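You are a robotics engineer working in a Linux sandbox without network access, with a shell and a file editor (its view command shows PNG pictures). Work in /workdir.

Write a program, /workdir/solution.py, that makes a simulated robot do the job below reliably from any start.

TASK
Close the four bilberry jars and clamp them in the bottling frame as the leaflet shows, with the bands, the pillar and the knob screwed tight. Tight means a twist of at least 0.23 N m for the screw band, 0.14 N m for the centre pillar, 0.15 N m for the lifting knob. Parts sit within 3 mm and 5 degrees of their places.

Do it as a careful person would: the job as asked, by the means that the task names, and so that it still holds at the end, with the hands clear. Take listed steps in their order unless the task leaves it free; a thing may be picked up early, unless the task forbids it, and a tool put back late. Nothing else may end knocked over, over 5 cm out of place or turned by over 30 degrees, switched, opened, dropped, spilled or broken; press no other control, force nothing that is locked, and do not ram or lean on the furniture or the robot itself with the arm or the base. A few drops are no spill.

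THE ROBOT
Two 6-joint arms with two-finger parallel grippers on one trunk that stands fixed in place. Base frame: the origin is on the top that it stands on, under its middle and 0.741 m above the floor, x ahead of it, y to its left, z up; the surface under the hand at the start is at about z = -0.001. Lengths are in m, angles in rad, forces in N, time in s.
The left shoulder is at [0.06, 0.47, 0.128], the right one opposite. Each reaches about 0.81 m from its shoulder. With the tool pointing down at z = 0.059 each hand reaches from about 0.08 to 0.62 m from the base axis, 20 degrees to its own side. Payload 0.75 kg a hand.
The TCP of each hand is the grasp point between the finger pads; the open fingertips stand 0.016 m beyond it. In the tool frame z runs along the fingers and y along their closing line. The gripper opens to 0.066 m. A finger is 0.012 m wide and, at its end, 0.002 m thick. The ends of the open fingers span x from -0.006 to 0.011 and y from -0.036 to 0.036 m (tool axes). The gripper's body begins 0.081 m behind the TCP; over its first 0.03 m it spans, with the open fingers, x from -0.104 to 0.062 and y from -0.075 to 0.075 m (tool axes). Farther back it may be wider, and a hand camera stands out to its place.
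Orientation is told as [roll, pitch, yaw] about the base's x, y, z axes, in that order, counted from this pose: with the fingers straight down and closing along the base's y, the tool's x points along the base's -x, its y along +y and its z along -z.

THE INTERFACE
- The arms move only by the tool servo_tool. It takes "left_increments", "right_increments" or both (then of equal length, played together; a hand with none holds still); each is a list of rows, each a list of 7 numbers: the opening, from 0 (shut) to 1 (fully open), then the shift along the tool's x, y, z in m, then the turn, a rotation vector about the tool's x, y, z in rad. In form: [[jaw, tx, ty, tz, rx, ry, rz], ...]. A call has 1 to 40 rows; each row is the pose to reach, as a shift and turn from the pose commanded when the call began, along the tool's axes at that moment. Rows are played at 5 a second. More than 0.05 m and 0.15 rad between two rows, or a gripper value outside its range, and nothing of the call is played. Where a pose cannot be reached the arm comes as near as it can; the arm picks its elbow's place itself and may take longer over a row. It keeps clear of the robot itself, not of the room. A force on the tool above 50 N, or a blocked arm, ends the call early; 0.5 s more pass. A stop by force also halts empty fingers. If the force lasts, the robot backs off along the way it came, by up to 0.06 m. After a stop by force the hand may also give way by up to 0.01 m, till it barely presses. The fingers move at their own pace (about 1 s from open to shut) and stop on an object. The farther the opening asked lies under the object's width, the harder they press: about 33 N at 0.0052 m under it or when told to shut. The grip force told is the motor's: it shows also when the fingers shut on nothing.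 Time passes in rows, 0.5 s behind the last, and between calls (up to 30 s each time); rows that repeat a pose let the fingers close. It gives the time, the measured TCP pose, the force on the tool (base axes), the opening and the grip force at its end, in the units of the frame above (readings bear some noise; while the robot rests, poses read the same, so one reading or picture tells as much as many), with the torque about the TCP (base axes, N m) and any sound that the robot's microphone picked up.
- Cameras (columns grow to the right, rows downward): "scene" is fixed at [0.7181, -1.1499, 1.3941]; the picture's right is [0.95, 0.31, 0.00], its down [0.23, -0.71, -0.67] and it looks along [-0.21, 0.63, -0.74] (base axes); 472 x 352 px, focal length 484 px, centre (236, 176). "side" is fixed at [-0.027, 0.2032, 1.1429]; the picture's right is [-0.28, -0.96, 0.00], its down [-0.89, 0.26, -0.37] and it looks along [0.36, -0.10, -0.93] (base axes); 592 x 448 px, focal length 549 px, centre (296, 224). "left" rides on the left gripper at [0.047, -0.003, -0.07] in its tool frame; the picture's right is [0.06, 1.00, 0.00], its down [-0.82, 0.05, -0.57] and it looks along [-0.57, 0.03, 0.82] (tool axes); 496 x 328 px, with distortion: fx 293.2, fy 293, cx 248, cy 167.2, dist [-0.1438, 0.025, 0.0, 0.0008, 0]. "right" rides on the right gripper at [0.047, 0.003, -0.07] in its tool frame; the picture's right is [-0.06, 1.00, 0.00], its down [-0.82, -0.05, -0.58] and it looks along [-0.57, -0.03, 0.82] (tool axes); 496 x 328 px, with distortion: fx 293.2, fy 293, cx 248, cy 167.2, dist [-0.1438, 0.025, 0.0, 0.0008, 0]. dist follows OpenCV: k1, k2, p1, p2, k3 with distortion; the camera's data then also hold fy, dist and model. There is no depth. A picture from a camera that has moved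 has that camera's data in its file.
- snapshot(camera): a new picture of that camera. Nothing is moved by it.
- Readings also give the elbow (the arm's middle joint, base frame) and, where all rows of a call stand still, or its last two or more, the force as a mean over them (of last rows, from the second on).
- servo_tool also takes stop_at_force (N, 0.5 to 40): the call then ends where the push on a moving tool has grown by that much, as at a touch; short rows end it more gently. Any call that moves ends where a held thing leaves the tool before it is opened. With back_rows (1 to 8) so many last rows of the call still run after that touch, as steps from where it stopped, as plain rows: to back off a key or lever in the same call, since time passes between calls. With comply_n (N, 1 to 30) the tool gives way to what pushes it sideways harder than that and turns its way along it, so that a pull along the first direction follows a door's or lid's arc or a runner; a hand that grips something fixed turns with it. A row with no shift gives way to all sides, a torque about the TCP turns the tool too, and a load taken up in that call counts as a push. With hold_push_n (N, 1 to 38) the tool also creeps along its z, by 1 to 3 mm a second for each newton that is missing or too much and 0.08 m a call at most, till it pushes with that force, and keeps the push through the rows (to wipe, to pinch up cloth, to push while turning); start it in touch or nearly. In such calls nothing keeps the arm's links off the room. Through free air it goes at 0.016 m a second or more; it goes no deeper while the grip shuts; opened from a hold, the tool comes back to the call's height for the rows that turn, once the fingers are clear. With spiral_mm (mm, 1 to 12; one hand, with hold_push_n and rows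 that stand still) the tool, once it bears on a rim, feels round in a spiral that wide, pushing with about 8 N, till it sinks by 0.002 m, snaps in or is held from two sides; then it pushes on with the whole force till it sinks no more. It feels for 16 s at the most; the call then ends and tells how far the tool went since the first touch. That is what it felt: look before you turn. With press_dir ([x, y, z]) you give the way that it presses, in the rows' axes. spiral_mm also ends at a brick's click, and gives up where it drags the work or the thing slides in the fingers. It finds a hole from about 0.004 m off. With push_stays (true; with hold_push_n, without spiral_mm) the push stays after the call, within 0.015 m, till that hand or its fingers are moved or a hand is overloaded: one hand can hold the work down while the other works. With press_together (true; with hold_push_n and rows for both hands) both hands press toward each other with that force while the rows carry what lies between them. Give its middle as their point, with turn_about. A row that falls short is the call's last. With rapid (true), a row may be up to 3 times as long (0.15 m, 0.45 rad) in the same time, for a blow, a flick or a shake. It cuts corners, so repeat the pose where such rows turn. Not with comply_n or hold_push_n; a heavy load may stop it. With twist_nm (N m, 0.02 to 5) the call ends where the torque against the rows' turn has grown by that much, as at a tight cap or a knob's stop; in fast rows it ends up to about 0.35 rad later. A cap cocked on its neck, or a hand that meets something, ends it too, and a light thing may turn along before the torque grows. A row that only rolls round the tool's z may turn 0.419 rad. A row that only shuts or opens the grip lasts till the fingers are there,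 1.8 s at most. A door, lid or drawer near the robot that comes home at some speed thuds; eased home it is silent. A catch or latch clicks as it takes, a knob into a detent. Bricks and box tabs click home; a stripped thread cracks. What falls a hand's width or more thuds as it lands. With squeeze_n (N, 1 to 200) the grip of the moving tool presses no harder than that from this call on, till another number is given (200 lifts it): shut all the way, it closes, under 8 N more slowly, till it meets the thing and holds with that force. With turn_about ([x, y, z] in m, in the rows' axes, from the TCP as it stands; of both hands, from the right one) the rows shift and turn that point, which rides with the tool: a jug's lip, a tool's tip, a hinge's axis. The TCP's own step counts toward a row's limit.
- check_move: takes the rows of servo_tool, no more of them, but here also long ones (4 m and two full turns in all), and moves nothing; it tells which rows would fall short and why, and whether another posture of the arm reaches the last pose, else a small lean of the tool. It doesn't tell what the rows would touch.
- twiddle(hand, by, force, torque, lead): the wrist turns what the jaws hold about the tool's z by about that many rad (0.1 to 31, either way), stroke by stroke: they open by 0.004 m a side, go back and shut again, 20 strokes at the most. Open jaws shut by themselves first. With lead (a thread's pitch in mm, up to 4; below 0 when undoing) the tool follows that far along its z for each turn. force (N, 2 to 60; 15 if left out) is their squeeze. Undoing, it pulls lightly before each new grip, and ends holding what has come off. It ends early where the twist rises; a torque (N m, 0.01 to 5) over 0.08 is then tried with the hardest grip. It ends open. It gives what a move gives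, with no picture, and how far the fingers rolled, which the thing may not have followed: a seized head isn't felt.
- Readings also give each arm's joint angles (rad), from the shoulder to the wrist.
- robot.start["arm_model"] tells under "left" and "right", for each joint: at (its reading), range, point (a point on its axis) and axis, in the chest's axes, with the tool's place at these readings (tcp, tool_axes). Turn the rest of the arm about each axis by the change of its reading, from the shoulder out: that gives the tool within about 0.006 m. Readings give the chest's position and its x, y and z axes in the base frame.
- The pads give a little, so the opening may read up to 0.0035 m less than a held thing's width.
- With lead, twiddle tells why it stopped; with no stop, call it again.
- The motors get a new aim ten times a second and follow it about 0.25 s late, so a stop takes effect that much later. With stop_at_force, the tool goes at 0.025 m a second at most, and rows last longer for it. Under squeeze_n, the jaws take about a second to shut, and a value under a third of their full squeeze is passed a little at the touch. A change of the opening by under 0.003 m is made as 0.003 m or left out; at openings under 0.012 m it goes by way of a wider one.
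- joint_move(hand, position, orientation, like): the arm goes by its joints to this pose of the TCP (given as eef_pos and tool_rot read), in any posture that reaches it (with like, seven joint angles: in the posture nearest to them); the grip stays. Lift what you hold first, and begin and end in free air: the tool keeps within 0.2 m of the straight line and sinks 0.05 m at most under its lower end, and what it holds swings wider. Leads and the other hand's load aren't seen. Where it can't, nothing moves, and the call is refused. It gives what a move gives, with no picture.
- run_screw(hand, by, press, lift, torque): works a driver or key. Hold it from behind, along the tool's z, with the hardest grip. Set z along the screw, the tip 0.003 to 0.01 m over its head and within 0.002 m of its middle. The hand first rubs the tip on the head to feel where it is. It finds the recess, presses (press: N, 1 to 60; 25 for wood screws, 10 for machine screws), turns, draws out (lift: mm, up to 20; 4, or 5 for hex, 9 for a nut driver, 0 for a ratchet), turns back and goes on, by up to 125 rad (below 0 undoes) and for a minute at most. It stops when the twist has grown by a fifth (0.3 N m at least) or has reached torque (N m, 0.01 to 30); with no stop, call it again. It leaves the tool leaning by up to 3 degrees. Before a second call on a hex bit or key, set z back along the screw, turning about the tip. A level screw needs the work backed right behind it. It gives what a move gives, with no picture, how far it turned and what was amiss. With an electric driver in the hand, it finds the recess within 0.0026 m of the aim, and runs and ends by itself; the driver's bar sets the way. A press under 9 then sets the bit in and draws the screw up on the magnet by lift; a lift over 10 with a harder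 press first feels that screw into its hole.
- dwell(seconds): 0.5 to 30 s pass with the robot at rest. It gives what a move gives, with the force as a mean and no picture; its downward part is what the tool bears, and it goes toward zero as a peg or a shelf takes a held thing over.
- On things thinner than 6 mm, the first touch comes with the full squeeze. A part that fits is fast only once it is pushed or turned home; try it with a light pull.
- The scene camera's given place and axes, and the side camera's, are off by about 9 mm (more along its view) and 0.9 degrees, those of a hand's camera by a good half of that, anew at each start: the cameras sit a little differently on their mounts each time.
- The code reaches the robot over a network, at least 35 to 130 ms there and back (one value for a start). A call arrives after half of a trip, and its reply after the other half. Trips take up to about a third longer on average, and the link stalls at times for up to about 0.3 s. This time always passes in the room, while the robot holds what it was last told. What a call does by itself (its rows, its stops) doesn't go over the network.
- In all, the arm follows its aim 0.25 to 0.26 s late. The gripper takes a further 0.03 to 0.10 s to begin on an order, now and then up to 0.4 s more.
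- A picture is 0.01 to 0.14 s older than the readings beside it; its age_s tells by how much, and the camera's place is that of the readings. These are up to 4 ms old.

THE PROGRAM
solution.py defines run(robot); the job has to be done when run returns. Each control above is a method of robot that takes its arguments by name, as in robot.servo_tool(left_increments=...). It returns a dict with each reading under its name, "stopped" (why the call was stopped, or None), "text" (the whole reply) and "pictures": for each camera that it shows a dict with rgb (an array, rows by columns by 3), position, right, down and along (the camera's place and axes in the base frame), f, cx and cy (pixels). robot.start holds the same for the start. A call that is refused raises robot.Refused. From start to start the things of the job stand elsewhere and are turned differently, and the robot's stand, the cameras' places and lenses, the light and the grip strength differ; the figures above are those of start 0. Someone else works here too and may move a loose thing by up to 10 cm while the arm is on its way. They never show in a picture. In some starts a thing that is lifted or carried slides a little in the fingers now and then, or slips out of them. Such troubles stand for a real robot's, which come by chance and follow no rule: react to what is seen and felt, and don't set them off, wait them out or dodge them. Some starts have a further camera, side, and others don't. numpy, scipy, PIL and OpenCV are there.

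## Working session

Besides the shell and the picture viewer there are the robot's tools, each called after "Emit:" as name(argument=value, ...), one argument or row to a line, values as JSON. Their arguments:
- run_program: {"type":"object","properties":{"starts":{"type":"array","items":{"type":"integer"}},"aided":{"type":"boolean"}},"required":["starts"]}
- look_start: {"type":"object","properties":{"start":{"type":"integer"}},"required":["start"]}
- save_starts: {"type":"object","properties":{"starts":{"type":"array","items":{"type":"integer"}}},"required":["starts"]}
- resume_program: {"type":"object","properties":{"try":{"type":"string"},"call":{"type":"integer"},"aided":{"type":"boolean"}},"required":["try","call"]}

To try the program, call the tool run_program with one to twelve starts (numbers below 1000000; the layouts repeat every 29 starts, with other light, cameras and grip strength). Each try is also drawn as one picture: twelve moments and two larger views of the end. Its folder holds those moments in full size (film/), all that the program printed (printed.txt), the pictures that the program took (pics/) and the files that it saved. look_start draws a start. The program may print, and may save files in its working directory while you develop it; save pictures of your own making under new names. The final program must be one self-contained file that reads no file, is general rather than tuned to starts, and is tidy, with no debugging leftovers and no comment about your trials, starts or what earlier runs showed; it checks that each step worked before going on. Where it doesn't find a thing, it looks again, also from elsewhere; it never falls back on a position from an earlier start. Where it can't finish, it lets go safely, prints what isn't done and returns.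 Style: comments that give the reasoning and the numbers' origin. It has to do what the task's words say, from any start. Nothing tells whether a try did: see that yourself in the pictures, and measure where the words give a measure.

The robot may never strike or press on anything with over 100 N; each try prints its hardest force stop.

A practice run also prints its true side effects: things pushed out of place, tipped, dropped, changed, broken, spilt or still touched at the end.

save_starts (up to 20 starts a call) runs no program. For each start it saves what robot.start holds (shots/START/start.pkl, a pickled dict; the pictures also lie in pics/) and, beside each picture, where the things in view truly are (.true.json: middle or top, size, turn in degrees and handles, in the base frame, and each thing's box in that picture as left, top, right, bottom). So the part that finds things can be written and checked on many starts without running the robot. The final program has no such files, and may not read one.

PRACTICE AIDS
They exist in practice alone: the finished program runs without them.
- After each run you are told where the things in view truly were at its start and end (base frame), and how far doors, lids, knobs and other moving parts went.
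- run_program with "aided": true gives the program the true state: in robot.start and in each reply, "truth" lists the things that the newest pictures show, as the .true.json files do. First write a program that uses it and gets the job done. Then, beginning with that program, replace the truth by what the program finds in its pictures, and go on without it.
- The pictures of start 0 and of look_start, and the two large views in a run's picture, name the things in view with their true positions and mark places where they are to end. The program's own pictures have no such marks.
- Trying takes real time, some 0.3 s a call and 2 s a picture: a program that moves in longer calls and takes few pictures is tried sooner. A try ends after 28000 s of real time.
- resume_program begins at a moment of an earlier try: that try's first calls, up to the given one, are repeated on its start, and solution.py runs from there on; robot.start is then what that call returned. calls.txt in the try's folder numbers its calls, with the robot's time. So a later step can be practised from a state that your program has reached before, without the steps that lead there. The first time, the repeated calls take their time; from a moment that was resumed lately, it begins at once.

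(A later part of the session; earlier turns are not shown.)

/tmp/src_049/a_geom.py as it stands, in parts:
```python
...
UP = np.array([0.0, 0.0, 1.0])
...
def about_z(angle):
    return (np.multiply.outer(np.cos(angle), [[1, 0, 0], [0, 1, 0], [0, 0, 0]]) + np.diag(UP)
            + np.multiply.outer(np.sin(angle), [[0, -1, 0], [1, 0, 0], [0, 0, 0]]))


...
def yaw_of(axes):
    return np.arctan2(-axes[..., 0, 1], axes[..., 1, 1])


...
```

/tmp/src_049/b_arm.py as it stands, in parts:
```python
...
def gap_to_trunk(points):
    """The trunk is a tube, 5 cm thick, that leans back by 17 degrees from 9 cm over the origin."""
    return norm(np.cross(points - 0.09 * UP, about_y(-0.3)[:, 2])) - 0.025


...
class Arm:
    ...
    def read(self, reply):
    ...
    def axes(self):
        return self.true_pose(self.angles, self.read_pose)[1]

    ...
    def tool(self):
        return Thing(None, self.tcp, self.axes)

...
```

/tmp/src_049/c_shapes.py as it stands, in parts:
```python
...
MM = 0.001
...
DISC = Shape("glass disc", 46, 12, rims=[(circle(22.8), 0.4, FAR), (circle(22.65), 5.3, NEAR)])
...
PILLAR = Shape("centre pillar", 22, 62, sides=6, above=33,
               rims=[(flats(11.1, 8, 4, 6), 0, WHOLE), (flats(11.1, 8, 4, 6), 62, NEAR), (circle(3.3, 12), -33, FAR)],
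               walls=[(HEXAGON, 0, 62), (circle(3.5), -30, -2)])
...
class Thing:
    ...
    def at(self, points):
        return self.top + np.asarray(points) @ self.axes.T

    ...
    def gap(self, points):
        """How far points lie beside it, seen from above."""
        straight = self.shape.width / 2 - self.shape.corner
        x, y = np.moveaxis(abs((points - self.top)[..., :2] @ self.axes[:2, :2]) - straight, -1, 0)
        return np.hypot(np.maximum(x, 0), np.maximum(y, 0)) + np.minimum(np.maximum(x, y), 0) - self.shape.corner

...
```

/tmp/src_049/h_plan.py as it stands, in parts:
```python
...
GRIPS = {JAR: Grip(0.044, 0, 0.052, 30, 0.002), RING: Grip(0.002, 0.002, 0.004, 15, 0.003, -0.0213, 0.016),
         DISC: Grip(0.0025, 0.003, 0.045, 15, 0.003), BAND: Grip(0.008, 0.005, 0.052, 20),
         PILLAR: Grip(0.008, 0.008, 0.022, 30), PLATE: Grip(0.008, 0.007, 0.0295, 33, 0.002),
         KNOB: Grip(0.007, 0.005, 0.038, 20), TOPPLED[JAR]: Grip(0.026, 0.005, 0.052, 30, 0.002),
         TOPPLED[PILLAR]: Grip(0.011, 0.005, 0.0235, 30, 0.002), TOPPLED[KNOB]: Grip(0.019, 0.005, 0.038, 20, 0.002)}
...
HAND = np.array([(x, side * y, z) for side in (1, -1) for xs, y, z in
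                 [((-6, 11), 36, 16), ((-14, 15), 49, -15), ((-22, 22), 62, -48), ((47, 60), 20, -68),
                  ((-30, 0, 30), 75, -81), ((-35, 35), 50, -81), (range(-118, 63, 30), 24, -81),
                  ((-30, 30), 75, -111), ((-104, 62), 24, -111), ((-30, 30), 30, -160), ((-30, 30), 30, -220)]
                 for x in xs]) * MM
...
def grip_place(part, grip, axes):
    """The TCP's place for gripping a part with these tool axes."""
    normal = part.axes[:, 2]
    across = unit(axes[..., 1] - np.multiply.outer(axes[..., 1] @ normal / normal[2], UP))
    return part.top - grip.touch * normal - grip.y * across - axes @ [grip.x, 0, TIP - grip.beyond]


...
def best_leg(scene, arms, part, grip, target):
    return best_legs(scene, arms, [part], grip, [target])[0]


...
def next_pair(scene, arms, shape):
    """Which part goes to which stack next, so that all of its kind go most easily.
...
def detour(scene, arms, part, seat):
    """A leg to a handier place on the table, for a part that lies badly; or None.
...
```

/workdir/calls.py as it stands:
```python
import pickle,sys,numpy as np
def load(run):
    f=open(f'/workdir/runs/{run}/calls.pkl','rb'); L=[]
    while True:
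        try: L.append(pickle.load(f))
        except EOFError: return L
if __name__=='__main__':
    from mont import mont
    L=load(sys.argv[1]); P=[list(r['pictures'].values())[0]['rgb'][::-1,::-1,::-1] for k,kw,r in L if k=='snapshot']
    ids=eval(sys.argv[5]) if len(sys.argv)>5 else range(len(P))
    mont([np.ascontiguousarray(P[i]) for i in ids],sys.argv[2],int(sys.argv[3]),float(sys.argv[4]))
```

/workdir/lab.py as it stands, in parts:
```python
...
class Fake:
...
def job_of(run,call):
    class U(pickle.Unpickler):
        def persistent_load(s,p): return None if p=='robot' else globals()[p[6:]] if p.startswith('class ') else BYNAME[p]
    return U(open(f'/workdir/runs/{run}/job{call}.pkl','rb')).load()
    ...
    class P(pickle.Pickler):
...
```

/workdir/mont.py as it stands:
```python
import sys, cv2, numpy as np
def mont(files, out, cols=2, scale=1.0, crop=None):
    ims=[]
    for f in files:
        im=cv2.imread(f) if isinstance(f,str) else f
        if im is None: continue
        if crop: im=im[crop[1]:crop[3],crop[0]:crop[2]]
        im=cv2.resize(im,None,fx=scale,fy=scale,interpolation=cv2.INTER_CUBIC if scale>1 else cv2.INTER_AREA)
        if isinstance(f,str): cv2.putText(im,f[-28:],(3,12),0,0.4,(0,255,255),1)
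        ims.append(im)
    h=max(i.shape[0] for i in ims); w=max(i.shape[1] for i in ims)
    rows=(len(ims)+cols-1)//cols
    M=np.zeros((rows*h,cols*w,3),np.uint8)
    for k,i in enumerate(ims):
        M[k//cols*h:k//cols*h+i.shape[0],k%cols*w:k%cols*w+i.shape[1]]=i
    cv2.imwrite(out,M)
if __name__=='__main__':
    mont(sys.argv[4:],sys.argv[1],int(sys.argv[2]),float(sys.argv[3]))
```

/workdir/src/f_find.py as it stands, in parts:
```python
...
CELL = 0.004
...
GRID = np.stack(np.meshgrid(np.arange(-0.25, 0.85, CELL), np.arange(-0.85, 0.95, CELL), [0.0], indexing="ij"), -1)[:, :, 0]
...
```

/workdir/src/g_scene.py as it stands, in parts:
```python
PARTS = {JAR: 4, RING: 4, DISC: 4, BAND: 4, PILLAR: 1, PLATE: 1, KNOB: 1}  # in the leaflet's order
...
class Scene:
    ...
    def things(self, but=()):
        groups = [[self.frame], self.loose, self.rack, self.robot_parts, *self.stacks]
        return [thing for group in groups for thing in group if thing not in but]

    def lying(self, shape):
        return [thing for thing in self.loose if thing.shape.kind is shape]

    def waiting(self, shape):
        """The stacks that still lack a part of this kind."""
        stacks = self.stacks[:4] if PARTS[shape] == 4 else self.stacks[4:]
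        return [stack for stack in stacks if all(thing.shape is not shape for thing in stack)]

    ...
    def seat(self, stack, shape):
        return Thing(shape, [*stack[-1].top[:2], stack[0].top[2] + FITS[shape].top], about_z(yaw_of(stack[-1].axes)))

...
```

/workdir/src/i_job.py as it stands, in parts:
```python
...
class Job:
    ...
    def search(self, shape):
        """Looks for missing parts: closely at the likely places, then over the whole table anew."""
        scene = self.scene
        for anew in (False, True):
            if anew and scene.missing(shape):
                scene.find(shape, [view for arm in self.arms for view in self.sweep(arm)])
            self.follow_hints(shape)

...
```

View /tmp/o.png

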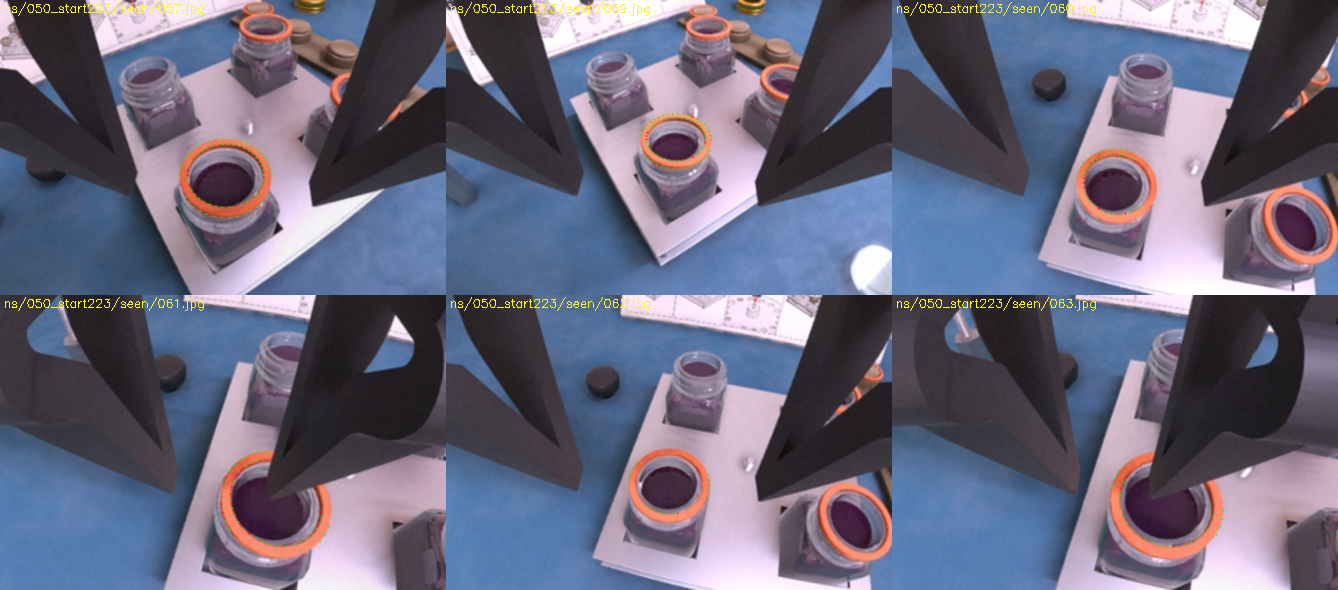

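```bash
cd /workdir && cat src/b_arm.py
```

```text
# ----------------------------------------------------------------------------------------
# Moving an arm
# ----------------------------------------------------------------------------------------

OPEN = 0.066  # the gripper's full opening
TIP = 0.016  # the fingertips stand this far beyond the TCP
SHOULDER, ROLL = np.eye(6)[[1, 5]]
STIFFNESS = 250  # of the shoulder, in N m for each rad


def gap_to_trunk(points):
    """The trunk is a tube, 5 cm thick, that leans back by 17 degrees from 9 cm over the origin."""
    return norm(np.cross(points - 0.09 * UP, about_y(-0.3)[:, 2])) - 0.025


class Lag:
    """How far a joint's command has to lie beyond the angle at which it is to rest.

    Gravity pulls each joint below its command and friction holds it back against the way it
    last went; at the stretched shoulder the two ways lie 0.045 rad (25 mm) apart. The first
    guesses below are this kind of arm's; a Kalman filter for each joint rescales them from
    every free move and keeps a drifting rest, which also takes up a load's weight.
    """

    SAG = np.array([0, -0.057, -0.016, 0, 0, 0])  # rad per m of gravity's lever
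    PLAY = np.array([0.003, 0.009, 0.008, 0.003, 0.006, 0.003])  # half of friction's band
    PLAY_PER_LEVER = np.array([0, 0.026, 0, 0, 0, 0])
    SCATTER = 0.004  # of the place where a joint comes to rest

    def __init__(self):
        self.state = np.tile([0.0, 1.0, 1.0], (6, 1))  # rest, factor of SAG, factor of PLAY
        self.spread = np.tile(np.diag([0.002**2, 0.3**2, 0.4**2]), (6, 1, 1))

    def terms(self, levers, way):
        play = self.PLAY + self.PLAY_PER_LEVER * abs(levers)
        return np.stack([np.ones(6), self.SAG * levers, way * play], 1)

    def expected(self, levers, way):
        return (self.terms(levers, way) * self.state).sum(1)

    def loosen(self, by):
        self.spread[:, 0, 0] += np.square(by)

    def learn(self, levers, way, lag, moved):
        self.loosen((self.SAG != 0) * min(0.0005 + 0.01 * abs(moved).max(), 0.002) + 0.0002)
        terms = self.terms(levers, way)
        for j in np.flatnonzero((abs(way) > 0.99) & (moved * way > 0.002)):
            pull = self.spread[j] @ terms[j]
            gain = pull / (terms[j] @ pull + self.SCATTER**2)
            self.state[j] += gain * np.clip(lag[j] - terms[j] @ self.state[j], -0.015, 0.015)
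            self.spread[j] -= np.outer(gain, pull)


class Arm:
    """One arm. Poses given to it and read from it are true ones, as far as calibrated."""

    def __init__(self, robot, name):
        self.robot, self.name = robot, name
        self.links = Links(robot.start["arm_model"][name], np.array(robot.start["chest position"]))
        self.side = np.sign(self.links.shoulder[1])
        # The joints' offsets (6), the foot's shift and turn (6), the camera's shift and turn (6).
        self.errors = np.zeros(18)
        self.lag, self.way = Lag(), np.zeros(6)
        self.opening, self.squeeze = OPEN, None
        self.grip = self.held = None  # how it holds a part, and that part in the tool frame
        self.table_tint = None  # as its camera shows it
        self.read(robot.start)
        self.command = self.read_pose
        self.command_known = False
        picture = robot.start["pictures"][name]
        tcp, axes = self.read_pose
        camera = np.column_stack([picture[axis] for axis in ("right", "down", "along")])
        self.told_mount = axes.T @ (picture["position"] - tcp), rotation(rotation_vector(axes.T @ camera))

    def read(self, reply):
        def value(key):
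            return np.array(reply[f"{self.name}_{key}"])

        self.read_pose = value("eef_pos"), Rotation.from_euler("xyz", value("tool_rot")).as_matrix() @ DOWN
        self.angles = self.links.angles(value("joint angles"))
        self.force, self.moment = value("wrist_force"), value("moment")
        self.width, self.pinch = float(value("gripper_width")), float(value("grasp_force"))

    def true_pose(self, angles, read_pose):
        """The pose reading is finer than the angles, so it is corrected, not replaced."""
        (ideal, real), (ideal_axes, real_axes) = self.links.pose([angles, angles + self.errors[:6]])
        shoulder, tilt = self.links.shoulder, rotation(self.errors[9:12])
        return (shoulder + self.errors[6:9] + tilt @ (read_pose[0] + real - ideal - shoulder),
                tilt @ real_axes @ ideal_axes.T @ read_pose[1])

    @property
    def tcp(self):
        return self.true_pose(self.angles, self.read_pose)[0]

    @property
    def axes(self):
        return self.true_pose(self.angles, self.read_pose)[1]

    @property
    def tool(self):
        return Thing(None, self.tcp, self.axes)

    def mount(self):
        """The camera's place and axes in the tool frame."""
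        return self.told_mount[0] + self.errors[12:15], rotation(self.errors[15:]) @ self.told_mount[1]

    def bearing_to(self, point):
        return bearing(point[:2] - self.links.shoulder[:2])

    def angles_for(self, tcp, axes):
        """The readings at which the tool truly has this pose."""
        shoulder, tilt = self.links.shoulder, rotation(self.errors[9:12])
        return self.links.solve(shoulder + (tcp - shoulder - self.errors[6:9]) @ tilt, tilt.T @ axes) - self.errors[:6]

    def reaches(self, tcp, axes):
        """Whether poses lie inside the joints' ranges, with elbow and wrist not quite straight and
        the axes of forearm and hand 5 cm from the trunk."""
        angles = self.angles_for(tcp, axes)
        inside = ((angles > self.links.low + 0.05) & (angles < self.links.high - 0.05)).all(-1)
        elbow, wrist = self.links.chain(angles)[:2]
        clear = gap_to_trunk(np.array([*np.linspace(elbow, wrist, 6), (wrist + tcp) / 2])).min(0) > 0.05
        return inside & clear & (angles[..., 2] + min(self.errors[2], 0) > 0.15) & (angles[..., 4] > 0.3)

    def within_reach(self, tcp, axes, elbow=0.3):
        """The place drawn toward the shoulder, as far as it takes to keep the elbow this bent."""
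        upper, fore, hand = self.links.lengths
        wrist = tcp - hand * axes[..., 2] - self.links.shoulder - self.errors[6:9]
        most = np.sqrt(upper**2 + fore**2 + 2 * upper * fore * np.cos(elbow) - wrist[..., 2] ** 2)
        return tcp - unit(wrist * [1, 1, 0]) * np.maximum(norm(wrist[..., :2]) - most, 0)[..., None]

    def polar_pose(self, inward, radius, height, lean=0.0, turn=0.0):
        """A pose told from the shoulder; its angles count toward the other arm."""
        angle = -self.side * inward
        place = self.links.shoulder * [1, 1, 0] + [radius * np.cos(angle), radius * np.sin(angle), height]
        return place, tool_axes(angle - self.side * turn, lean)

    def play(self, poses, turn=0.145, **options):
        """Commands raw poses, in rows as short as the robot asks. Returns why it stopped early, or None."""
        poses = [pose for pair in itertools.pairwise([self.command, *poses]) for pose in between(*pair, 0.048, turn)]
        if self.squeeze:
            options["squeeze_n"] = self.squeeze
        for first in range(0, len(poses), 40):
            part = poses[first:first + 40]
            place, axes = self.command
            rows = [[float(np.clip(self.opening / OPEN, 0, 1)), *(axes.T @ (p - place)).tolist(),
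                     *rotation_vector(axes.T @ a).tolist()] for p, a in part]
            reply = self.robot.servo_tool(**{f"{self.name}_increments": rows}, **options)
            self.read(reply)
            stopped = reply["stopped"] or ("out of reach" if "out of reach" in reply["text"] else None)
            if stopped:
                # After a stop the robot commands about the pose that it has reached.
                self.command, self.command_known = self.read_pose, False
                return stopped
            self.command = part[-1]
        return None

    def follow(self, path, free=True, extra=0.0, **options):
        """Goes through joint readings, each commanded ahead by its lag and by `extra`."""
        begin = before = self.angles
        poses, command = [], self.links.solve(*self.command)
        for angles in path:
            self.way = np.clip(self.way + (angles - before) / 0.001, -1, 1)
            before, last = angles, command
            command = angles + self.lag.expected(self.links.levers(angles), self.way) + extra
            command[2] = max(command[2], 0.08)  # a straight elbow could flip over
            # A nearly straight elbow makes the torque of a brisk move read as a large force.
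            pace = [0.08, 0.15 * np.sin(np.clip(min(command[2], last[2]), 0.2, 1.5))]
            steps = np.linspace(last, command, int((abs(command - last)[1:3] / pace).max()) + 2)
            poses += [self.links.pose(step) for step in steps[1:]]
        stopped = self.play(poses + poses[-1:], **options)
        if free and not stopped:
            self.lag.learn(self.links.levers(self.angles), self.way, command - self.angles, self.angles - begin)
        return stopped

    def nudge(self, changes, **options):
        """Moves the joints by small changes. Whatever lag or push they have now is kept."""
        lag = self.links.solve(*self.command) - self.angles
        return self.follow(self.angles + changes, False, lag - self.lag.expected(self.links.levers(self.angles), self.way),
                           **options)

    def motion_at(self, point):
        """How each joint shifts a point of the tool (given in the tool frame) and turns it."""
        return carried(self.axes @ point) @ self.links.jacobian(self.angles + self.errors[:6])

    def creep(self, point, aim, axes, tilt=0.05):
        """A short, exact move, which brings a point of the tool to `aim`.

        If it can be helped, no joint with much friction turns back, for that would miss by a
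        millimetre or two; the wrist makes up for it, and may `tilt` the tool that much.
        """
        weights = np.array([1, 1, 0.5] + [MM / tilt] * 3)
        miss = np.concatenate([aim - self.tool.at(point), rotation_vector(axes @ self.axes.T)])
        sticky, free = np.array([0, 1, 1, 0, 1, 0]) * self.way, np.array([1e-6, 1, 1, 1, 1, 1])
        onward = lsq_linear(weights[:, None] * self.motion_at(point), weights * miss,
                            (-free * (sticky <= 0), free * (sticky >= 0)), "bvls", 1e-14)
        change = onward.x if norm(onward.fun) < MM else np.linalg.solve(self.motion_at(point), miss)
        rows = int(norm(miss[:3]) / 0.004) + 1
        return self.nudge(np.arange(1, rows + 1)[:, None] / rows * change)

    @property
    def burden(self):
        """The torque with which the shoulder presses the tool down, beyond its friction of 1.3 N m.
        The readings are the joints' torques, told as a force and a moment at the wrist."""
        wrist, axes = self.links.chain(self.angles)[1::3]
        return max(-axes[1] @ (np.cross(wrist - self.links.shoulder, self.force) + self.moment) - 1.3, 0)

    def poise(self, changes=np.zeros((1, 6)), sinking=False):
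        """Commands small changes of the joints, counted from the middle of friction's band, where
        a joint neither pushes nor creeps. A `sinking` shoulder's count from the band's lower end,
        and it goes on pressing with up to 1 N m."""
        levers, way, command = self.links.levers(self.angles), SHOULDER * sinking, self.links.solve(*self.command)
        rest = np.where((self.way != 0) | changes.any(0), self.angles + self.lag.expected(levers, 0), command)
        rest[1] = (command + self.lag.expected(levers, way) - self.lag.expected(levers, self.way))[1]
        rest[1] -= max(self.burden - sinking, 0) / STIFFNESS
        self.way = way
        return self.play([self.links.pose(rest + change) for change in [*changes, changes[-1]]])

    def sway(self, point, offsets, sinking=False):
        """Moves a point of the tool through level offsets from where it is, by the wrist alone.
        Returns by how much the wrist's joints fell short."""
        wrist = offsets * [1, 1, 0] @ np.linalg.inv(self.motion_at(point)[[0, 1, 5], 3:]).T
        expected = self.angles[3:] + wrist[-1]
        self.poise(np.pad(wrist, [(0, 0), (3, 0)]), sinking)
        return expected - self.angles[3:]

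    def stir(self, point, aim, radius, rows, sinking=False):
        """Lets a point of the tool spiral in on `aim`, which shakes the wrist free of its friction."""
        spiral = np.linspace(radius, 0, rows)[:, None] * about_z(np.arange(rows) * 0.6 * np.pi)[..., 0]
        return self.sway(point, aim - self.tool.at(point) + spiral, sinking)

    def centre(self, point, aim, within=0.0005):
        """Brings a point of the tool to where `lower` will take it on to `aim`.

        The joints stick and slip in steps of some 1.5 mm, but a spiral from twice that ends
        within about 0.5 mm; a worse one is done again.
        """
        for attempt in range(8):
            here, descent = self.tool.at(point), self.motion_at(point)[:3, 1]
            start = aim + descent * (here - aim)[2] / descent[2]
            log('    centre', (here - start)[:2] * 1e3)
            if norm(start - here) < within * (1 + attempt / 8):
                break
            self.lag.state[3:, 0] += 0.3 * self.stir(point, start, 0.0028, 8)

    def lower(self, point, height, beyond=0.0):
        """Lowers a point of the tool to a height and gently `beyond` it, or till it bears on something.

        The shoulder alone moves. The other joints rest in their friction, so the way is exact.
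        """
        lever = -self.motion_at(point)[2, 1]
        for _ in range(12):
            above = self.tool.at(point)[2] - height
            if above + beyond < 0.0012 or self.burden > 2 * lever:
                break
            step = np.clip(above, min(beyond, 0.0025), 0.009)
            self.poise(np.linspace(0, step / lever, int(step / 0.003) + 2)[:, None] * SHOULDER, True)
            log('    lower', step * 1e3, (self.tool.at(point)[2] - height) * 1e3, self.burden / lever)

    @property
    def twist(self):
        """The torque with which the wrist screws in, its own friction included."""
        return -self.moment @ self.read_pose[1][:, 2]

    def roll(self, by, step, lead=0.0, **options):
        """Rolls the wrist by `step` a row; the shoulder follows a thread down by `lead` a turn."""
        way = ROLL - SHOULDER * lead / (2 * np.pi) / self.links.jacobian(self.angles)[2, 1]
        command, angles = self.links.solve(*self.command), np.linspace(0, by, int(abs(by) / step) + 2)
        return self.play([self.links.pose(command + angle * way) for angle in [*angles[1:], by]], 0.41, **options)

    def go(self, poses, **options):
        return self.follow([self.angles_for(*pose) for pose in poses], **options)

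    def line(self, tcp, axes, step=0.02, **options):
        """Goes straight to a pose, by `step` in each fifth of a second."""
        return self.go(between((self.tcp, self.axes), (tcp, axes), step, 0.13), **options)

    def arc(self, start, end):
        """The way between two poses round the shoulder, on which no joint passes its end."""
        places, axes = (np.array(pair) for pair in zip(start, end))
        angles, offsets = self.angles_for(places, axes), places - self.links.shoulder
        polar = np.column_stack([bearing(offsets), norm(offsets[:, :2]), offsets[:, 2]])
        yaws = angles[:, 0] - angles[:, 5]
        tilts = about_z(-yaws) @ axes
        tilting = rotation_vector(tilts[1] @ tilts[0].T)
        length = norm((polar[1] - polar[0]) * [polar[:, 1].max(), 1, 1])
        count = int(max(length / 0.035, (abs(yaws[1] - yaws[0]) + norm(tilting)) / 0.13)) + 1
        poses = []
        for share in np.arange(1, count + 1) / count:
            angle, radius, height = polar[0] + share * (polar[1] - polar[0])
            place = self.links.shoulder + [radius * np.cos(angle), radius * np.sin(angle), height]
            poses.append((place, about_z(yaws[0] + share * (yaws[1] - yaws[0])) @ rotation(share * tilting) @ tilts[0]))
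        return poses

    def fix_command(self):
        """Rows count from the commanded pose, which no reading tells; a joint move sets it."""
        place, axes = self.links.pose(self.angles + self.lag.expected(self.links.levers(self.angles), 0))
        try:
            reply = self.robot.joint_move(hand=self.name, position=place.tolist(),
                                          orientation=Rotation.from_matrix(axes @ DOWN).as_euler("xyz").tolist())
        except self.robot.Refused:
            self.lag.loosen(0.005)
            return
        self.read(reply)
        self.way, self.command_known = np.zeros(6), not reply["stopped"]
        self.command = (place, axes) if self.command_known else self.read_pose

    def set_fingers(self, opening, squeeze=None):
        self.opening, self.squeeze = opening, squeeze or self.squeeze
        self.play([self.command] * 2)


def between(start, end, step, turn):
    """Evenly spaced poses after `start` up to `end`, no farther apart than step and turn."""
    shift, turning = end[0] - start[0], rotation_vector(start[1].T @ end[1])
    count = int(max(norm(shift) / step, norm(turning) / turn)) + 1
    return [(start[0] + s * shift, start[1] @ rotation(s * turning)) for s in np.arange(1, count + 1) / count]
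```

```bash
cd /workdir && awk '$1>=392 && $1<=440' runs/050_start224/log.txt | grep -vE "centre|lower|frame" | cut -c1-150; echo;  awk '$1>=484 && $1<=531' runs/050_start225/log.txt | cut -c1-150; python3 mont.py /tmp/o.png 3 0.45 $(awk '$1>=412 && $1<=419 && $2=="SEE" && $4!="frame" {printf "runs/050_start224/seen/%03d.jpg ",$3}' runs/050_start224/log.txt) $(awk '$1>=487 && $1<=506 && $2=="SEE" && $4=="take" {printf "runs/050_start225/seen/%03d.jpg ",$3}' runs/050_start225/log.txt | cut -d' ' -f1-3)
```

```text
400   shut [-0.4   0.72 -0.56] [ 0.  0. -0.] 0.0443 13.4
403 SEE 67 held glass disc sup 0.83 seen 0.78 d [ 0.21 -0.04 -0.42] [ 1.16 -7.68  0.  ]
403 SEE 69 target sealing ring sup 0.91 seen 0.69 d [ 0.95 -3.11  1.92] [0. 0. 0.]
409   pose [-1.02  0.85 -0.99] tilt [11. -8.] F [-3.  4.  4.] w 0.0443
409   pose [-1.02  0.85 -0.99] tilt [11. -8.] F [-3.  4.  4.] w 0.0443
413   ex -3.1
414 SEE 71 set glass disc sup 0.84 seen 1.00 d [ 1.52  3.62 -0.8 ] [-39.14 -46.59   2.52]
414   RESULT glass disc [1.42 3.68 0.72] tilt 3.5 sup 0.84 | TRUE off 1 top 6 tilt 0 fr -99 [261. 158.]
416 SEE 73 set glass disc sup 0.89 seen 1.00 d [1.62 3.05 2.97] [ 9.54 33.71 -0.4 ]
416   RESULT glass disc [ 1.18  3.16 -3.06] tilt 2.0 sup 0.89 | TRUE off 1 top 6 tilt 0 fr -99 [261. 158.]
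416 TROUBLE the glass disc sits askew
416 SAVED
416 ===== glass disc left lean 0 cost 0.057 [318.19 209.93  81.86] [208.39 224.29  84.95]
418 SEE 74 take glass disc sup 0.88 seen 0.63 d [-1.07  0.14  0.2 ] [0. 0. 0.]
418 TROUBLE the glass disc is not where it was
418 SAVED
418 SEARCH glass disc False [318.19 209.93  81.86]
424   found glass disc 0.4631 True 0.2 [321.11 212.91  84.92]

485   ex -3.4
486 SEE 86 frame bottling frame sup 0.71 seen 0.23 d [ 0.06 -0.01 -0.12] [-0.5   0.47 -3.29]
486 SEE 87 set glass disc sup 0.95 seen 1.00 d [1.02 0.43 1.53] [16.44  7.31 -2.93]
486   RESULT glass disc [-0.74 -0.41 -1.68] tilt 1.0 sup 0.95 | TRUE off 1 top 6 tilt 0 fr -95 [372.  30.]
486   PUT glass disc | TRUE off 1 top 6 tilt 0 fr -95 [372.  30.]
486 SAVED
486 ===== glass disc left lean 0.4 cost 23.96 [553.37  43.49   5.15] [158.    86.     5.15]
490 SEE 88 take glass disc sup 0.84 seen 1.00 d [0.71 2.05 0.79] [0. 0. 0.]
492 SEE 89 take glass disc sup 0.96 seen 0.61 d [-0.37  0.2   0.39] [0. 0. 0.]
493     centre [ 7.48 -1.85]
494     centre [ 0.97 -0.39]
495     centre [0.17 0.01]
496     lower 9 47.33 6.548
498   shut [-22.67   1.42 -42.35] [ 5. -5.  3.] 0 3.6
498 TROUBLE the fingers did not close properly on the glass disc
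502 SAVED
502 ===== glass disc left lean 0.4 cost 19.04 [555.07  44.96   3.96] [158.    86.     5.15]
504 SEE 90 take glass disc sup 0.84 seen 1.00 d [ 0.05 -0.17  0.25] [0. 0. 0.]
506 SEE 91 take glass disc sup 1.00 seen 0.61 d [-0.19  0.13 -0.03] [0. 0. 0.]
507    [servo_tool] stopped in row 12 (left hand): the force on the tool passed its limit at 50 N (the readings are from after the stop) | STOP
507     centre [ 6.37 -2.14]
508     centre [ 2.17 -0.09]
509     centre [ 0.29 -0.17]
510     lower 9 49.85 0
511     lower 9 47.92 2.838
513   shut [-25.09   1.47 -44.13] [-11.   9.  -3.] 0 12.4
513 TROUBLE the fingers did not close properly on the glass disc
517 SAVED
517 ===== glass disc left lean 0.4 cost 19.34 [555.19  44.79   3.82] [158.    86.     5.15]
520 SEE 92 take glass disc sup 0.84 seen 1.00 d [ 0.36 -0.13  0.35] [0. 0. 0.]
522 SEE 93 take glass disc sup 1.00 seen 0.61 d [-0.21  0.4  -0.24] [0. 0. 0.]
523    [servo_tool] stopped in row 10 (left hand): the force on the tool passed its limit at 50 N (the readings are from after the stop) | STOP
523     centre [ 5.9  -1.38]
524     centre [ 1.09 -0.58]
525     centre [-0.77  0.31]
526     lower 9 47.58 0.3327
527     lower 9 47.28 1.508
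528     lower 9 47.02 5.612
530   shut [-23.8    1.82 -41.98] [10. -7.  5.] 0.0005 0
530 TROUBLE the fingers did not close properly on the glass disc
```

View /tmp/o.png

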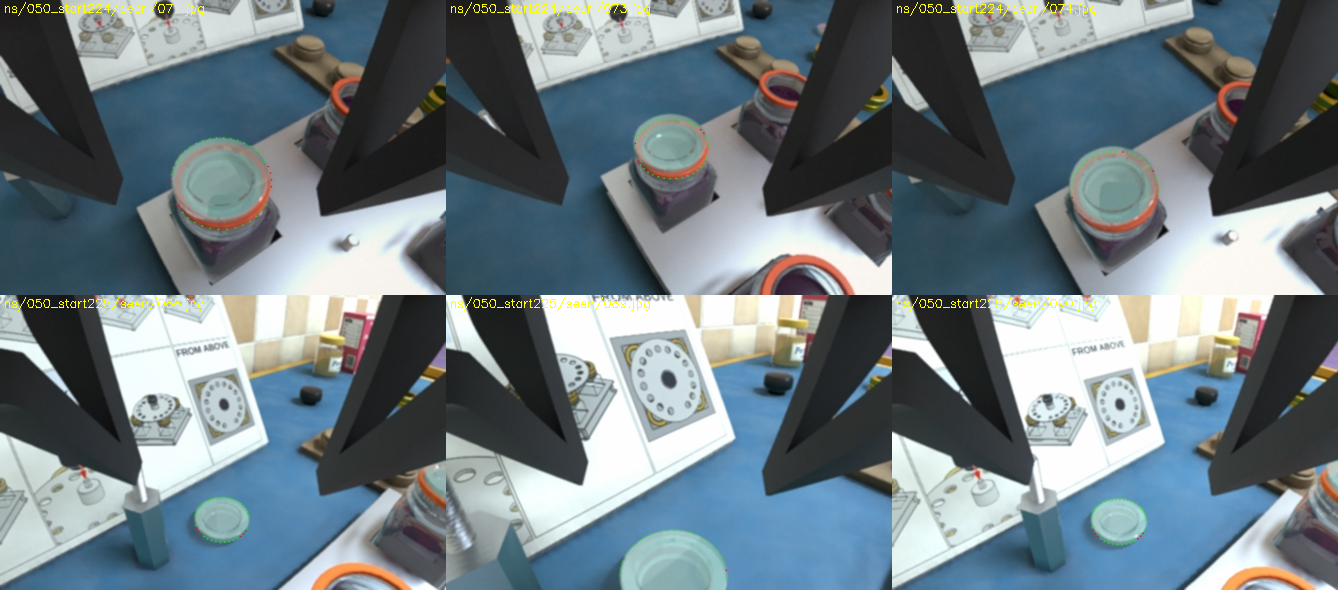

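```bash
cd /workdir && cat /tmp/plan.py; grep -h "=====" runs/04[3459]*/log.txt runs/050*/log.txt /dev/null -H | sed -E 's/runs\/(...)_start([0-9]+)\/log.txt: */\1 \2 /' | awk '{for(i=1;i<=NF;i++) if($i=="cost" && $(i+1)>6) print $1,$2,"L"$2%29,$(i-4),$(i-3),$(i-1),$(i+1)}' | grep -v " 225 " | sort -k7 -n -r | head -30; awk '$1>=402 && $1<=416' runs/050_start224/log.txt | grep frame | cut -c1-130; grep RESULT runs/050_start224/log.txt | grep ring | cut -c1-120
```

```text
from lab import *
from multiprocessing import Pool
def at(a,p,R):
    a.angles=a.angles_for(p,R); a.read_pose=a.links.pose(a.angles)
def f(run):
    sc,arms=stock(run); o=[]; rows=[0]
    def go(a,p,R,txt):
        w=route(sc,a,p,R); P,A=(np.array(c) for c in zip(*w)); bad=(~a.reaches(P,A)).sum(); hi=P[:,2]>sc.table+.13; cr=crowding(sc,P[hi],A[hi]).max()
        if bad or cr>8: o.append('%s!r%dc%d'%(txt,bad,cr))
        at(a,*w[-1]); rows[0]+=len(w)
    for a in arms: at(a,*a.polar_pose(*PARKED))
    def leg_(part,leg,seated):
        a=leg.arm; n=part.shape.name.split()[-1][:4]
        for b in arms:
            if b is not a: go(b,*b.polar_pose(*PARKED),'park')
        if leg.cost>15: o.append('%s%s:%d/l%.1f'%(n,'' if seated else '~',min(leg.cost,999),tilt_of(leg.take)))
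        go(a,first_look(sc,part,leg.grip,leg.take),leg.take,n+'L'); at(a,a.within_reach(grip_place(part,leg.grip,leg.take)+.05*UP,leg.take),leg.take); sc.loose.remove(part)
        go(a,lookout(sc,leg.target,leg.grip,leg.put) if seated else grip_place(leg.target,leg.grip,leg.put)+.04*UP,leg.put,n+'P')
    for sh in PARTS:
        while sc.waiting(sh) and sc.lying(sh):
            part,stack=next_pair(sc,arms,sh); seat=sc.seat(stack,sh)
            for k in range(2):
                if not (leg:=detour(sc,arms,part,seat)): break
                if k or sh is not RING: o.append("D"+sh.name[-4:]*1+"2"*k)
                leg_(part,leg,False); part=leg.target; part.axes=about_z(yaw_of(leg.put)+np.pi/2); sc.loose.append(part)
            leg_(part,best_leg(sc,arms,part,GRIPS[sh],seat),True); stack.append(seat)
    return "%s %d %s"%(run.split("start")[1],rows[0],' '.join(o))
cv2.setNumThreads(1)
with Pool(2) as p:
    for r in p.imap(f,[r for r in SURVEYS if r.split("start")[1] in os.environ["S"].split()]): print(r,flush=True)
045 143 L27 disc left 0.8 67.51
043 114 L27 disc left 0.8 65.66
043 66 L8 ring right 0.2 36.09
049 211 L8 ring right 0.2 36.07
043 84 L26 band right 0.1 32.43
045 142 L26 band right 0.1 32
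049 203 L0 band right 0.1 31.29
045 116 L0 band right 0.1 31.03
043 83 L25 band right 0.1 30.34
043 72 L14 band right 0.1 29.85
043 73 L15 ring right 0.2 28.25
050 218 L15 ring right 0.2 28.24
043 73 L15 ring right 0.2 28.02
043 69 L11 ring right 0.2 26.12
043 69 L11 ring right 0.2 26.05
049 214 L11 ring right 0.2 26.03
044 97 L10 ring right 0.2 23.62
049 213 L10 ring right 0.2 23.58
045 135 L19 ring right 0.2 22.84
050 222 L19 ring right 0.2 22.76
049 209 L6 ring right 0.1 19.02
044 93 L6 ring right 0.1 17.85
044 99 L12 disc left 0.3 16.33
050 218 L15 band right 0.7 16.19
043 73 L15 band right 0.7 16.13
050 215 L12 disc left 0.3 16.01
044 87 L0 band left 0.05 15.84
049 211 L8 disc right 0.7 15.17
043 66 L8 disc right 0.7 15.09
045 128 L12 disc left 0.3 15.04
403 SEE 68 frame bottling frame sup 0.93 seen 0.06 d [ 0.07 -1.19 -0.44] [0.19 0.17 0.32]
414 SEE 70 frame bottling frame sup 0.92 seen 0.15 d [-0.05 -1.61 -0.78] [-1.46 -0.92 -3.92]
416 SEE 72 frame bottling frame sup 0.94 seen 0.19 d [-0.64  0.42 -0.11] [ 0.67 -0.09  0.39]
224   RESULT sealing ring [-1.11 -0.67 -1.61] tilt 0.6 sup 0.96 | TRUE off 1 top 1 tilt 0 fr -99 [261. 158.]
275   RESULT sealing ring [-0.23 -1.27 -0.97] tilt 0.4 sup 0.95 | TRUE off 0 top 1 tilt 0 fr -99 [261. 158.]
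328   RESULT sealing ring [-1.89 -1.06 -1.27] tilt 0.2 sup 0.90 | TRUE off 1 top 1 tilt 0 fr -99 [261. 158.]
385   RESULT sealing ring [-0.02 -0.56 -0.74] tilt 0.8 sup 0.95 | TRUE off 0 top 1 tilt 0 fr -99 [261. 158.]
```

```bash
cd /workdir && cat >> lab.py <<'E'
def first_job(run):
    import re
    return job_of(run,min(int(re.search(r'job(\d+)',f)[1]) for f in glob.glob(f'/workdir/runs/{run}/job*.pkl')))
LAY={int(d.split('start')[1])%29:d.split('/')[-1] for d in sorted(glob.glob('/workdir/runs/04[34579]_*')+glob.glob('/workdir/runs/05*_*')) if glob.glob(d+'/job*.pkl')}
def hand_gaps(sc,part,grip,axes):
    tcp=grip_place(part,grip,axes); P=tcp+HAND@axes.T; cells=((P-GRID[0,0])[:,:2]/CELL).T
    G=[((ndimage.map_coordinates(sc.room,cells,order=1,mode='nearest')+.25*P[:,2]).min(),'room'),(gap_to_trunk(P).min(),'trunk')]
    G+=[(np.maximum(t.gap(P),P[:,2]-t.top[2]-t.shape.above).min(),t.shape.name.split()[-1]+'*'*(t in sc.loose)) for t in sc.things() if t.gap(part.top)>=0]
    return ' '.join('%s%.0f'%(n,g*1e3) for g,n in sorted(G)[:3] if g<.013)
E
cat > /tmp/plan.py <<'E'
from lab import *
from multiprocessing import Pool
def f(L):
    job=first_job(LAY[L]); sc,arms=job.scene,job.arms; o=[]
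    def leg_(part,leg,seated):
        a,b=hand_gaps(sc,part,leg.grip,leg.take),hand_gaps(sc,leg.target,leg.grip,leg.put)
        if a or b: o.append('%s%s:%d(%s|%s)'%(part.shape.name.split()[-1][:4],'' if seated else '~',min(leg.cost,999),a,b))
        sc.loose.remove(part)
    for sh in PARTS:
        while sc.waiting(sh) and sc.lying(sh):
            part,stack=next_pair(sc,arms,sh); seat=sc.seat(stack,sh)
            for k in range(2):
                if not (leg:=detour(sc,arms,part,seat)): break
                leg_(part,leg,False); part=leg.target; part.axes=about_z(yaw_of(leg.put)+np.pi/2); sc.loose.append(part)
            leg_(part,best_leg(sc,arms,part,GRIPS[sh],seat),True); stack.append(seat)
    return "%s %s"%(L,' '.join(o))
cv2.setNumThreads(1)
with Pool(2) as p:
    for r in p.imap(f,sorted(LAY)): print(r,flush=True)
E
time python3 - < /tmp/plan.py
```

```text
0 knob:5(plate9|)
1 knob:1(room12|)
2 ring~:2(frame12|) ring~:6(jar9 frame11|) disc:12(jar8 frame9|)
3 ring~:9(jar5 frame12|) ring~:1(frame12|) disc:13(frame8 room10 jar12|)
4 
5 ring~:2(frame11|) ring~:3(frame11|) ring~:3(frame11|) knob:10(room8 plate9|)
6 ring~:19(rack10|) knob~:12(room7 plate9|)
7 ring~:2(frame12|) ring~:2(frame12|) knob~:4(jar12|)
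8 
9 ring~:1(frame12|) ring~:1(frame12|) ring~:14(jar4 ring11 frame12|)
10 jar:1(waist12|)
11 ring~:5(jar10 frame12|) ring~:2(frame13|) ring~:3(frame12|)
12 disc:17(frame5 jar11 jar12|)
13 
Still running in the background as job /tmp/bash_jobs.1000/4238ef5fb085 (pid 14772).
```

```bash
cd /workdir && top -bn1 | head -12 | tail -6; cat /tmp/bash_jobs.1000/4238ef5fb085/stdout | tail -n +15; cat /tmp/bash_jobs.1000/4238ef5fb085/stderr; env | grep -i thread; head -30 src/a_geom.py
```

```text
  PID USER      PR  NI    VIRT    RES    SHR S  %CPU  %MEM     TIME+ COMMAND
14780 agent     20   0  544288 109144  15328 R 100.0   2.7   9:41.44 python3.13
14779 agent     20   0  547816 112760  15392 R  97.2   2.8   9:39.74 python3.13
    1 root      10 -10   68520  15176   9956 S   0.0   0.4   5:06.95 process_a+
    2 root      20   0       0      0      0 S   0.0   0.0   0:00.01 kthreadd
    3 root      20   0       0      0      0 S   0.0   0.0   0:00.00 pool_work+
"""Closes four bilberry jars and clamps them in the bottling frame.

The leaflet's order is kept: jars, sealing rings, glass discs, screw bands, centre pillar,
keeper plate, lifting knob.

The arms' readings are off by degrees and the fits are about a millimetre wide, so the hand
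cameras do the measuring:
  1. Both hands look over the table. Those pictures find the parts and the free room, and
     they calibrate each arm (joint offsets, sag, camera mount) and the table's height.
  2. Each part is looked at again from close by before it is taken, then in the fingers
     together with the frame before it is set in, and once more after it is let go.
Lengths are in m, angles in rad, forces in N.
"""
import functools
import itertools
from collections import namedtuple

import cv2
import numpy as np
from scipy import ndimage
from scipy.optimize import linear_sum_assignment, lsq_linear
from scipy.spatial.transform import Rotation


class Trouble(Exception):
    """A step did not work; the message says which and how."""


class Stuck(Exception):
    """The job cannot go on; the message says why."""
```

```bash
cd /workdir; cat /tmp/bash_jobs.1000/4238ef5fb085/stdout | tail -n +15; cat /tmp/bash_jobs.1000/4238ef5fb085/stderr; cat /tmp/rings.py | head -30
```

```text
14 ring~:3(frame12|) ring~:9(jar7 frame11|) ring~:4(frame12 jar12|) band:3(foot9|)
15 jar:7(plate11|) disc:8(disc10|)
16 
17 
18 
19 ring~:2(frame12|) ring~:2(frame12|) ring~:7(jar9 frame12|)
20 ring~:6(rack9|)
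21 ring~:2(frame11|) ring~:2(frame12|) ring~:7(|foot12) band:6(foot12|)
22 disc~:21(jar4 pillar*9 ring12|) band:6(foot8|)
23 ring~:3(frame11|) ring~:4(jar10 frame11|) ring~:7(jar7 frame11|)
24 
25 knob~:10(frame12|)
26 ring~:2(frame11|)
27 knob:4(plate11 frame13|)
28 

real	19m51.037s
user	38m6.599s
sys	0m11.533s
from lab import *
import re
R=[]
for d in sorted(glob.glob('runs/04[3-9]_*')+glob.glob('runs/05*')):
    run=d[5:]; f=f'/tmp/rg_{run}.pkl'
    if os.path.exists(f): R+=pickle.load(open(f,'rb')); continue
    if not os.path.exists(d+'/log.txt'): continue
    lines=open(d+'/log.txt').read().split('\n'); L=load(run); out=[]; cur=None
    for k,l in enumerate(lines):
        if '=====' in l: cur=dict(arm='left' if ' left ' in l else 'right',lean=float(l.split('lean ')[1].split()[0])) if 'ring' in l else None
        if cur and ' pose ' in l: cur['pose']=np.array(re.findall(r'-?\d+\.?\d*(?:e[-+]\d+)?',l.split('pose')[1]),float)
        if cur and ' ex ' in l:
            i=int(l[:4]); a=Arm(Fake(L[0][2]),cur['arm']); P=[]
            for j in range(i-6,i+1):
                r=L[j][2]; a.read(r); T=r.get('truth') or []
                def near(n,p): return min([t for t in T if t['name']==n],key=lambda t:norm(np.array(t['centre'])-p),default=None)
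                P.append(dict(p=a.read_pose[0],R=a.read_pose[1],w=a.width,F=a.force,q=a.angles,ring=near('sealing ring',a.read_pose[0]),jar=near('bilberry jar',a.read_pose[0])))
            out.append(dict(cur,run=run,i=i,ex=float(l.split('ex')[1]),P=P)); cur=None
    pickle.dump(out,open(f,'wb')); R+=out
def rel(r,k):
    P=r['P']; A=about_z(yaw_of(P[3]['R'])); p=P[k]
    d=(np.array(p['ring']['centre'])-p['jar']['centre']-[0,0,.0395])@A*1e3; return np.r_[d,p['ring']['tilt']]
def hand(r,a,b):
    P=r['P']; return (P[b]['p']-P[a]['p'])@about_z(yaw_of(P[3]['R']))*1e3
```

```bash
cd /workdir && cat > /tmp/a.py <<'E'
from lab import *
job=job_of('050_start225',502); sc=job.scene; L=load('050_start225'); a=job.arms[0]
D=np.array([(x*np.interp(z,[-81,-48,-15,16],[30,22,15,8]),s*np.interp(z,[-81,-48,-15,16],[75,62,49,36]),z) for s in(1,-1) for z in np.linspace(-81,16,40) for x in np.linspace(-1,1,15)])*MM
for i in (496,511,528):
    a.read(L[i][2]); P=a.tool.at(D)
    for t in sc.things():
        g=np.maximum(t.gap(P),P[:,2]-t.top[2]-t.shape.above)
        if g.min()<.015: print(i,t.shape.name,round(g.min()*1e3),D[g.argmin()]*1e3)
print([(t.shape.name,(t.top*1e3).round()) for t in sc.loose if t.shape in (PILLAR,DISC)])
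import cProfile,pstats
part,stack=next_pair(sc,job.arms,DISC); pr=cProfile.Profile(); pr.enable(); leg=detour(sc,job.arms,part,sc.seat(stack,DISC)); pr.disable(); print(leg.cost)
s=pstats.Stats(pr); print(s.total_tt); print([(k[2],round(v[3],1)) for k,v in sorted(s.stats.items(),key=lambda kv:-kv[1][3])[:14]])
E
python3 - < /tmp/a.py
```

```text
496 centre pillar 2 [ 20.03  58.34 -38.72]
511 centre pillar 2 [ 20.03  58.34 -38.72]
528 centre pillar 2 [ 20.03  58.34 -38.72]
[('glass disc', array([555.,  45.,   4.])), ('centre pillar', array([563., 105.,  55.]))]
19.03757334528437
13.118379597999997
[('detour', 13.1), ('best_legs', 13.0), ('options', 13.0), ('grip_costs', 13.0), ('crowding', 12.0), ('gap', 8.2), ("<method 'reduce' of 'numpy.ufunc' objects>", 2.1), ('min', 2.0), ('_wrapreduction', 2.0), ('gap_to_trunk', 0.6), ('reaches', 0.5), ('map_coordinates', 0.4), ('<built-in method scipy.ndimage._nd_image.geometric_transform>', 0.4), ('moveaxis', 0.3)]
```

```bash
cd /workdir && cat > /tmp/a.py <<'E'
from lab import *
job=job_of('050_start225',502); sc=job.scene; L=load('050_start225'); a=job.arms[0]; p=sc.lying(PILLAR)[0]
for i in (491,492,493,495,496,505,507,511,528,544):
    if 'left_eef_pos' not in L[i][2]: continue
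    a.read(L[i][2]); T=[t for t in L[i][2].get('truth',[]) if 'pillar' in t['name']]
    print(i,((p.top+.033*UP-a.tcp)@a.axes*1e3).round(),a.force.round(),a.width,[(t['centre'],t['tilt']) for t in T])
ims=[cv2.imread(f'shots/{s}/pics/000_scene.png') for s in (0,3,6)]
im=cv2.imread('runs/050_start225/film.png'); print(im.shape)
cv2.imwrite('/tmp/o.png',np.hstack([cv2.resize(L[i][2]['pictures']['left']['rgb'][::-1,::-1,::-1],None,fx=1.3,fy=1.3) for i in (506,522)]))
E
python3 - < /tmp/a.py
```

```text
491 [ 27.  48. -40.] [10. -8. 22.] 0.066 []
493 [ 29.  44. -42.] [ 16. -13.  43.] 0.066 []
495 [ 25.  48. -40.] [ 8. -6.  2.] 0.066 []
496 [ 26.  47. -41.] [ 8. -6. 13.] 0.066 []
505 [ 28.  47. -40.] [ 7. -5. 22.] 0.0658 []
507 [ 29.  45. -41.] [ 3. -2.  1.] 0.0658 []
511 [ 25.  47. -41.] [-9.  9.  3.] 0.0658 []
528 [ 26.  47. -41.] [ 6. -4. 11.] 0.0658 []
544 [ 27.  47. -41.] [-14.  11.   3.] 0.0658 []
(1000, 1280, 3)
```

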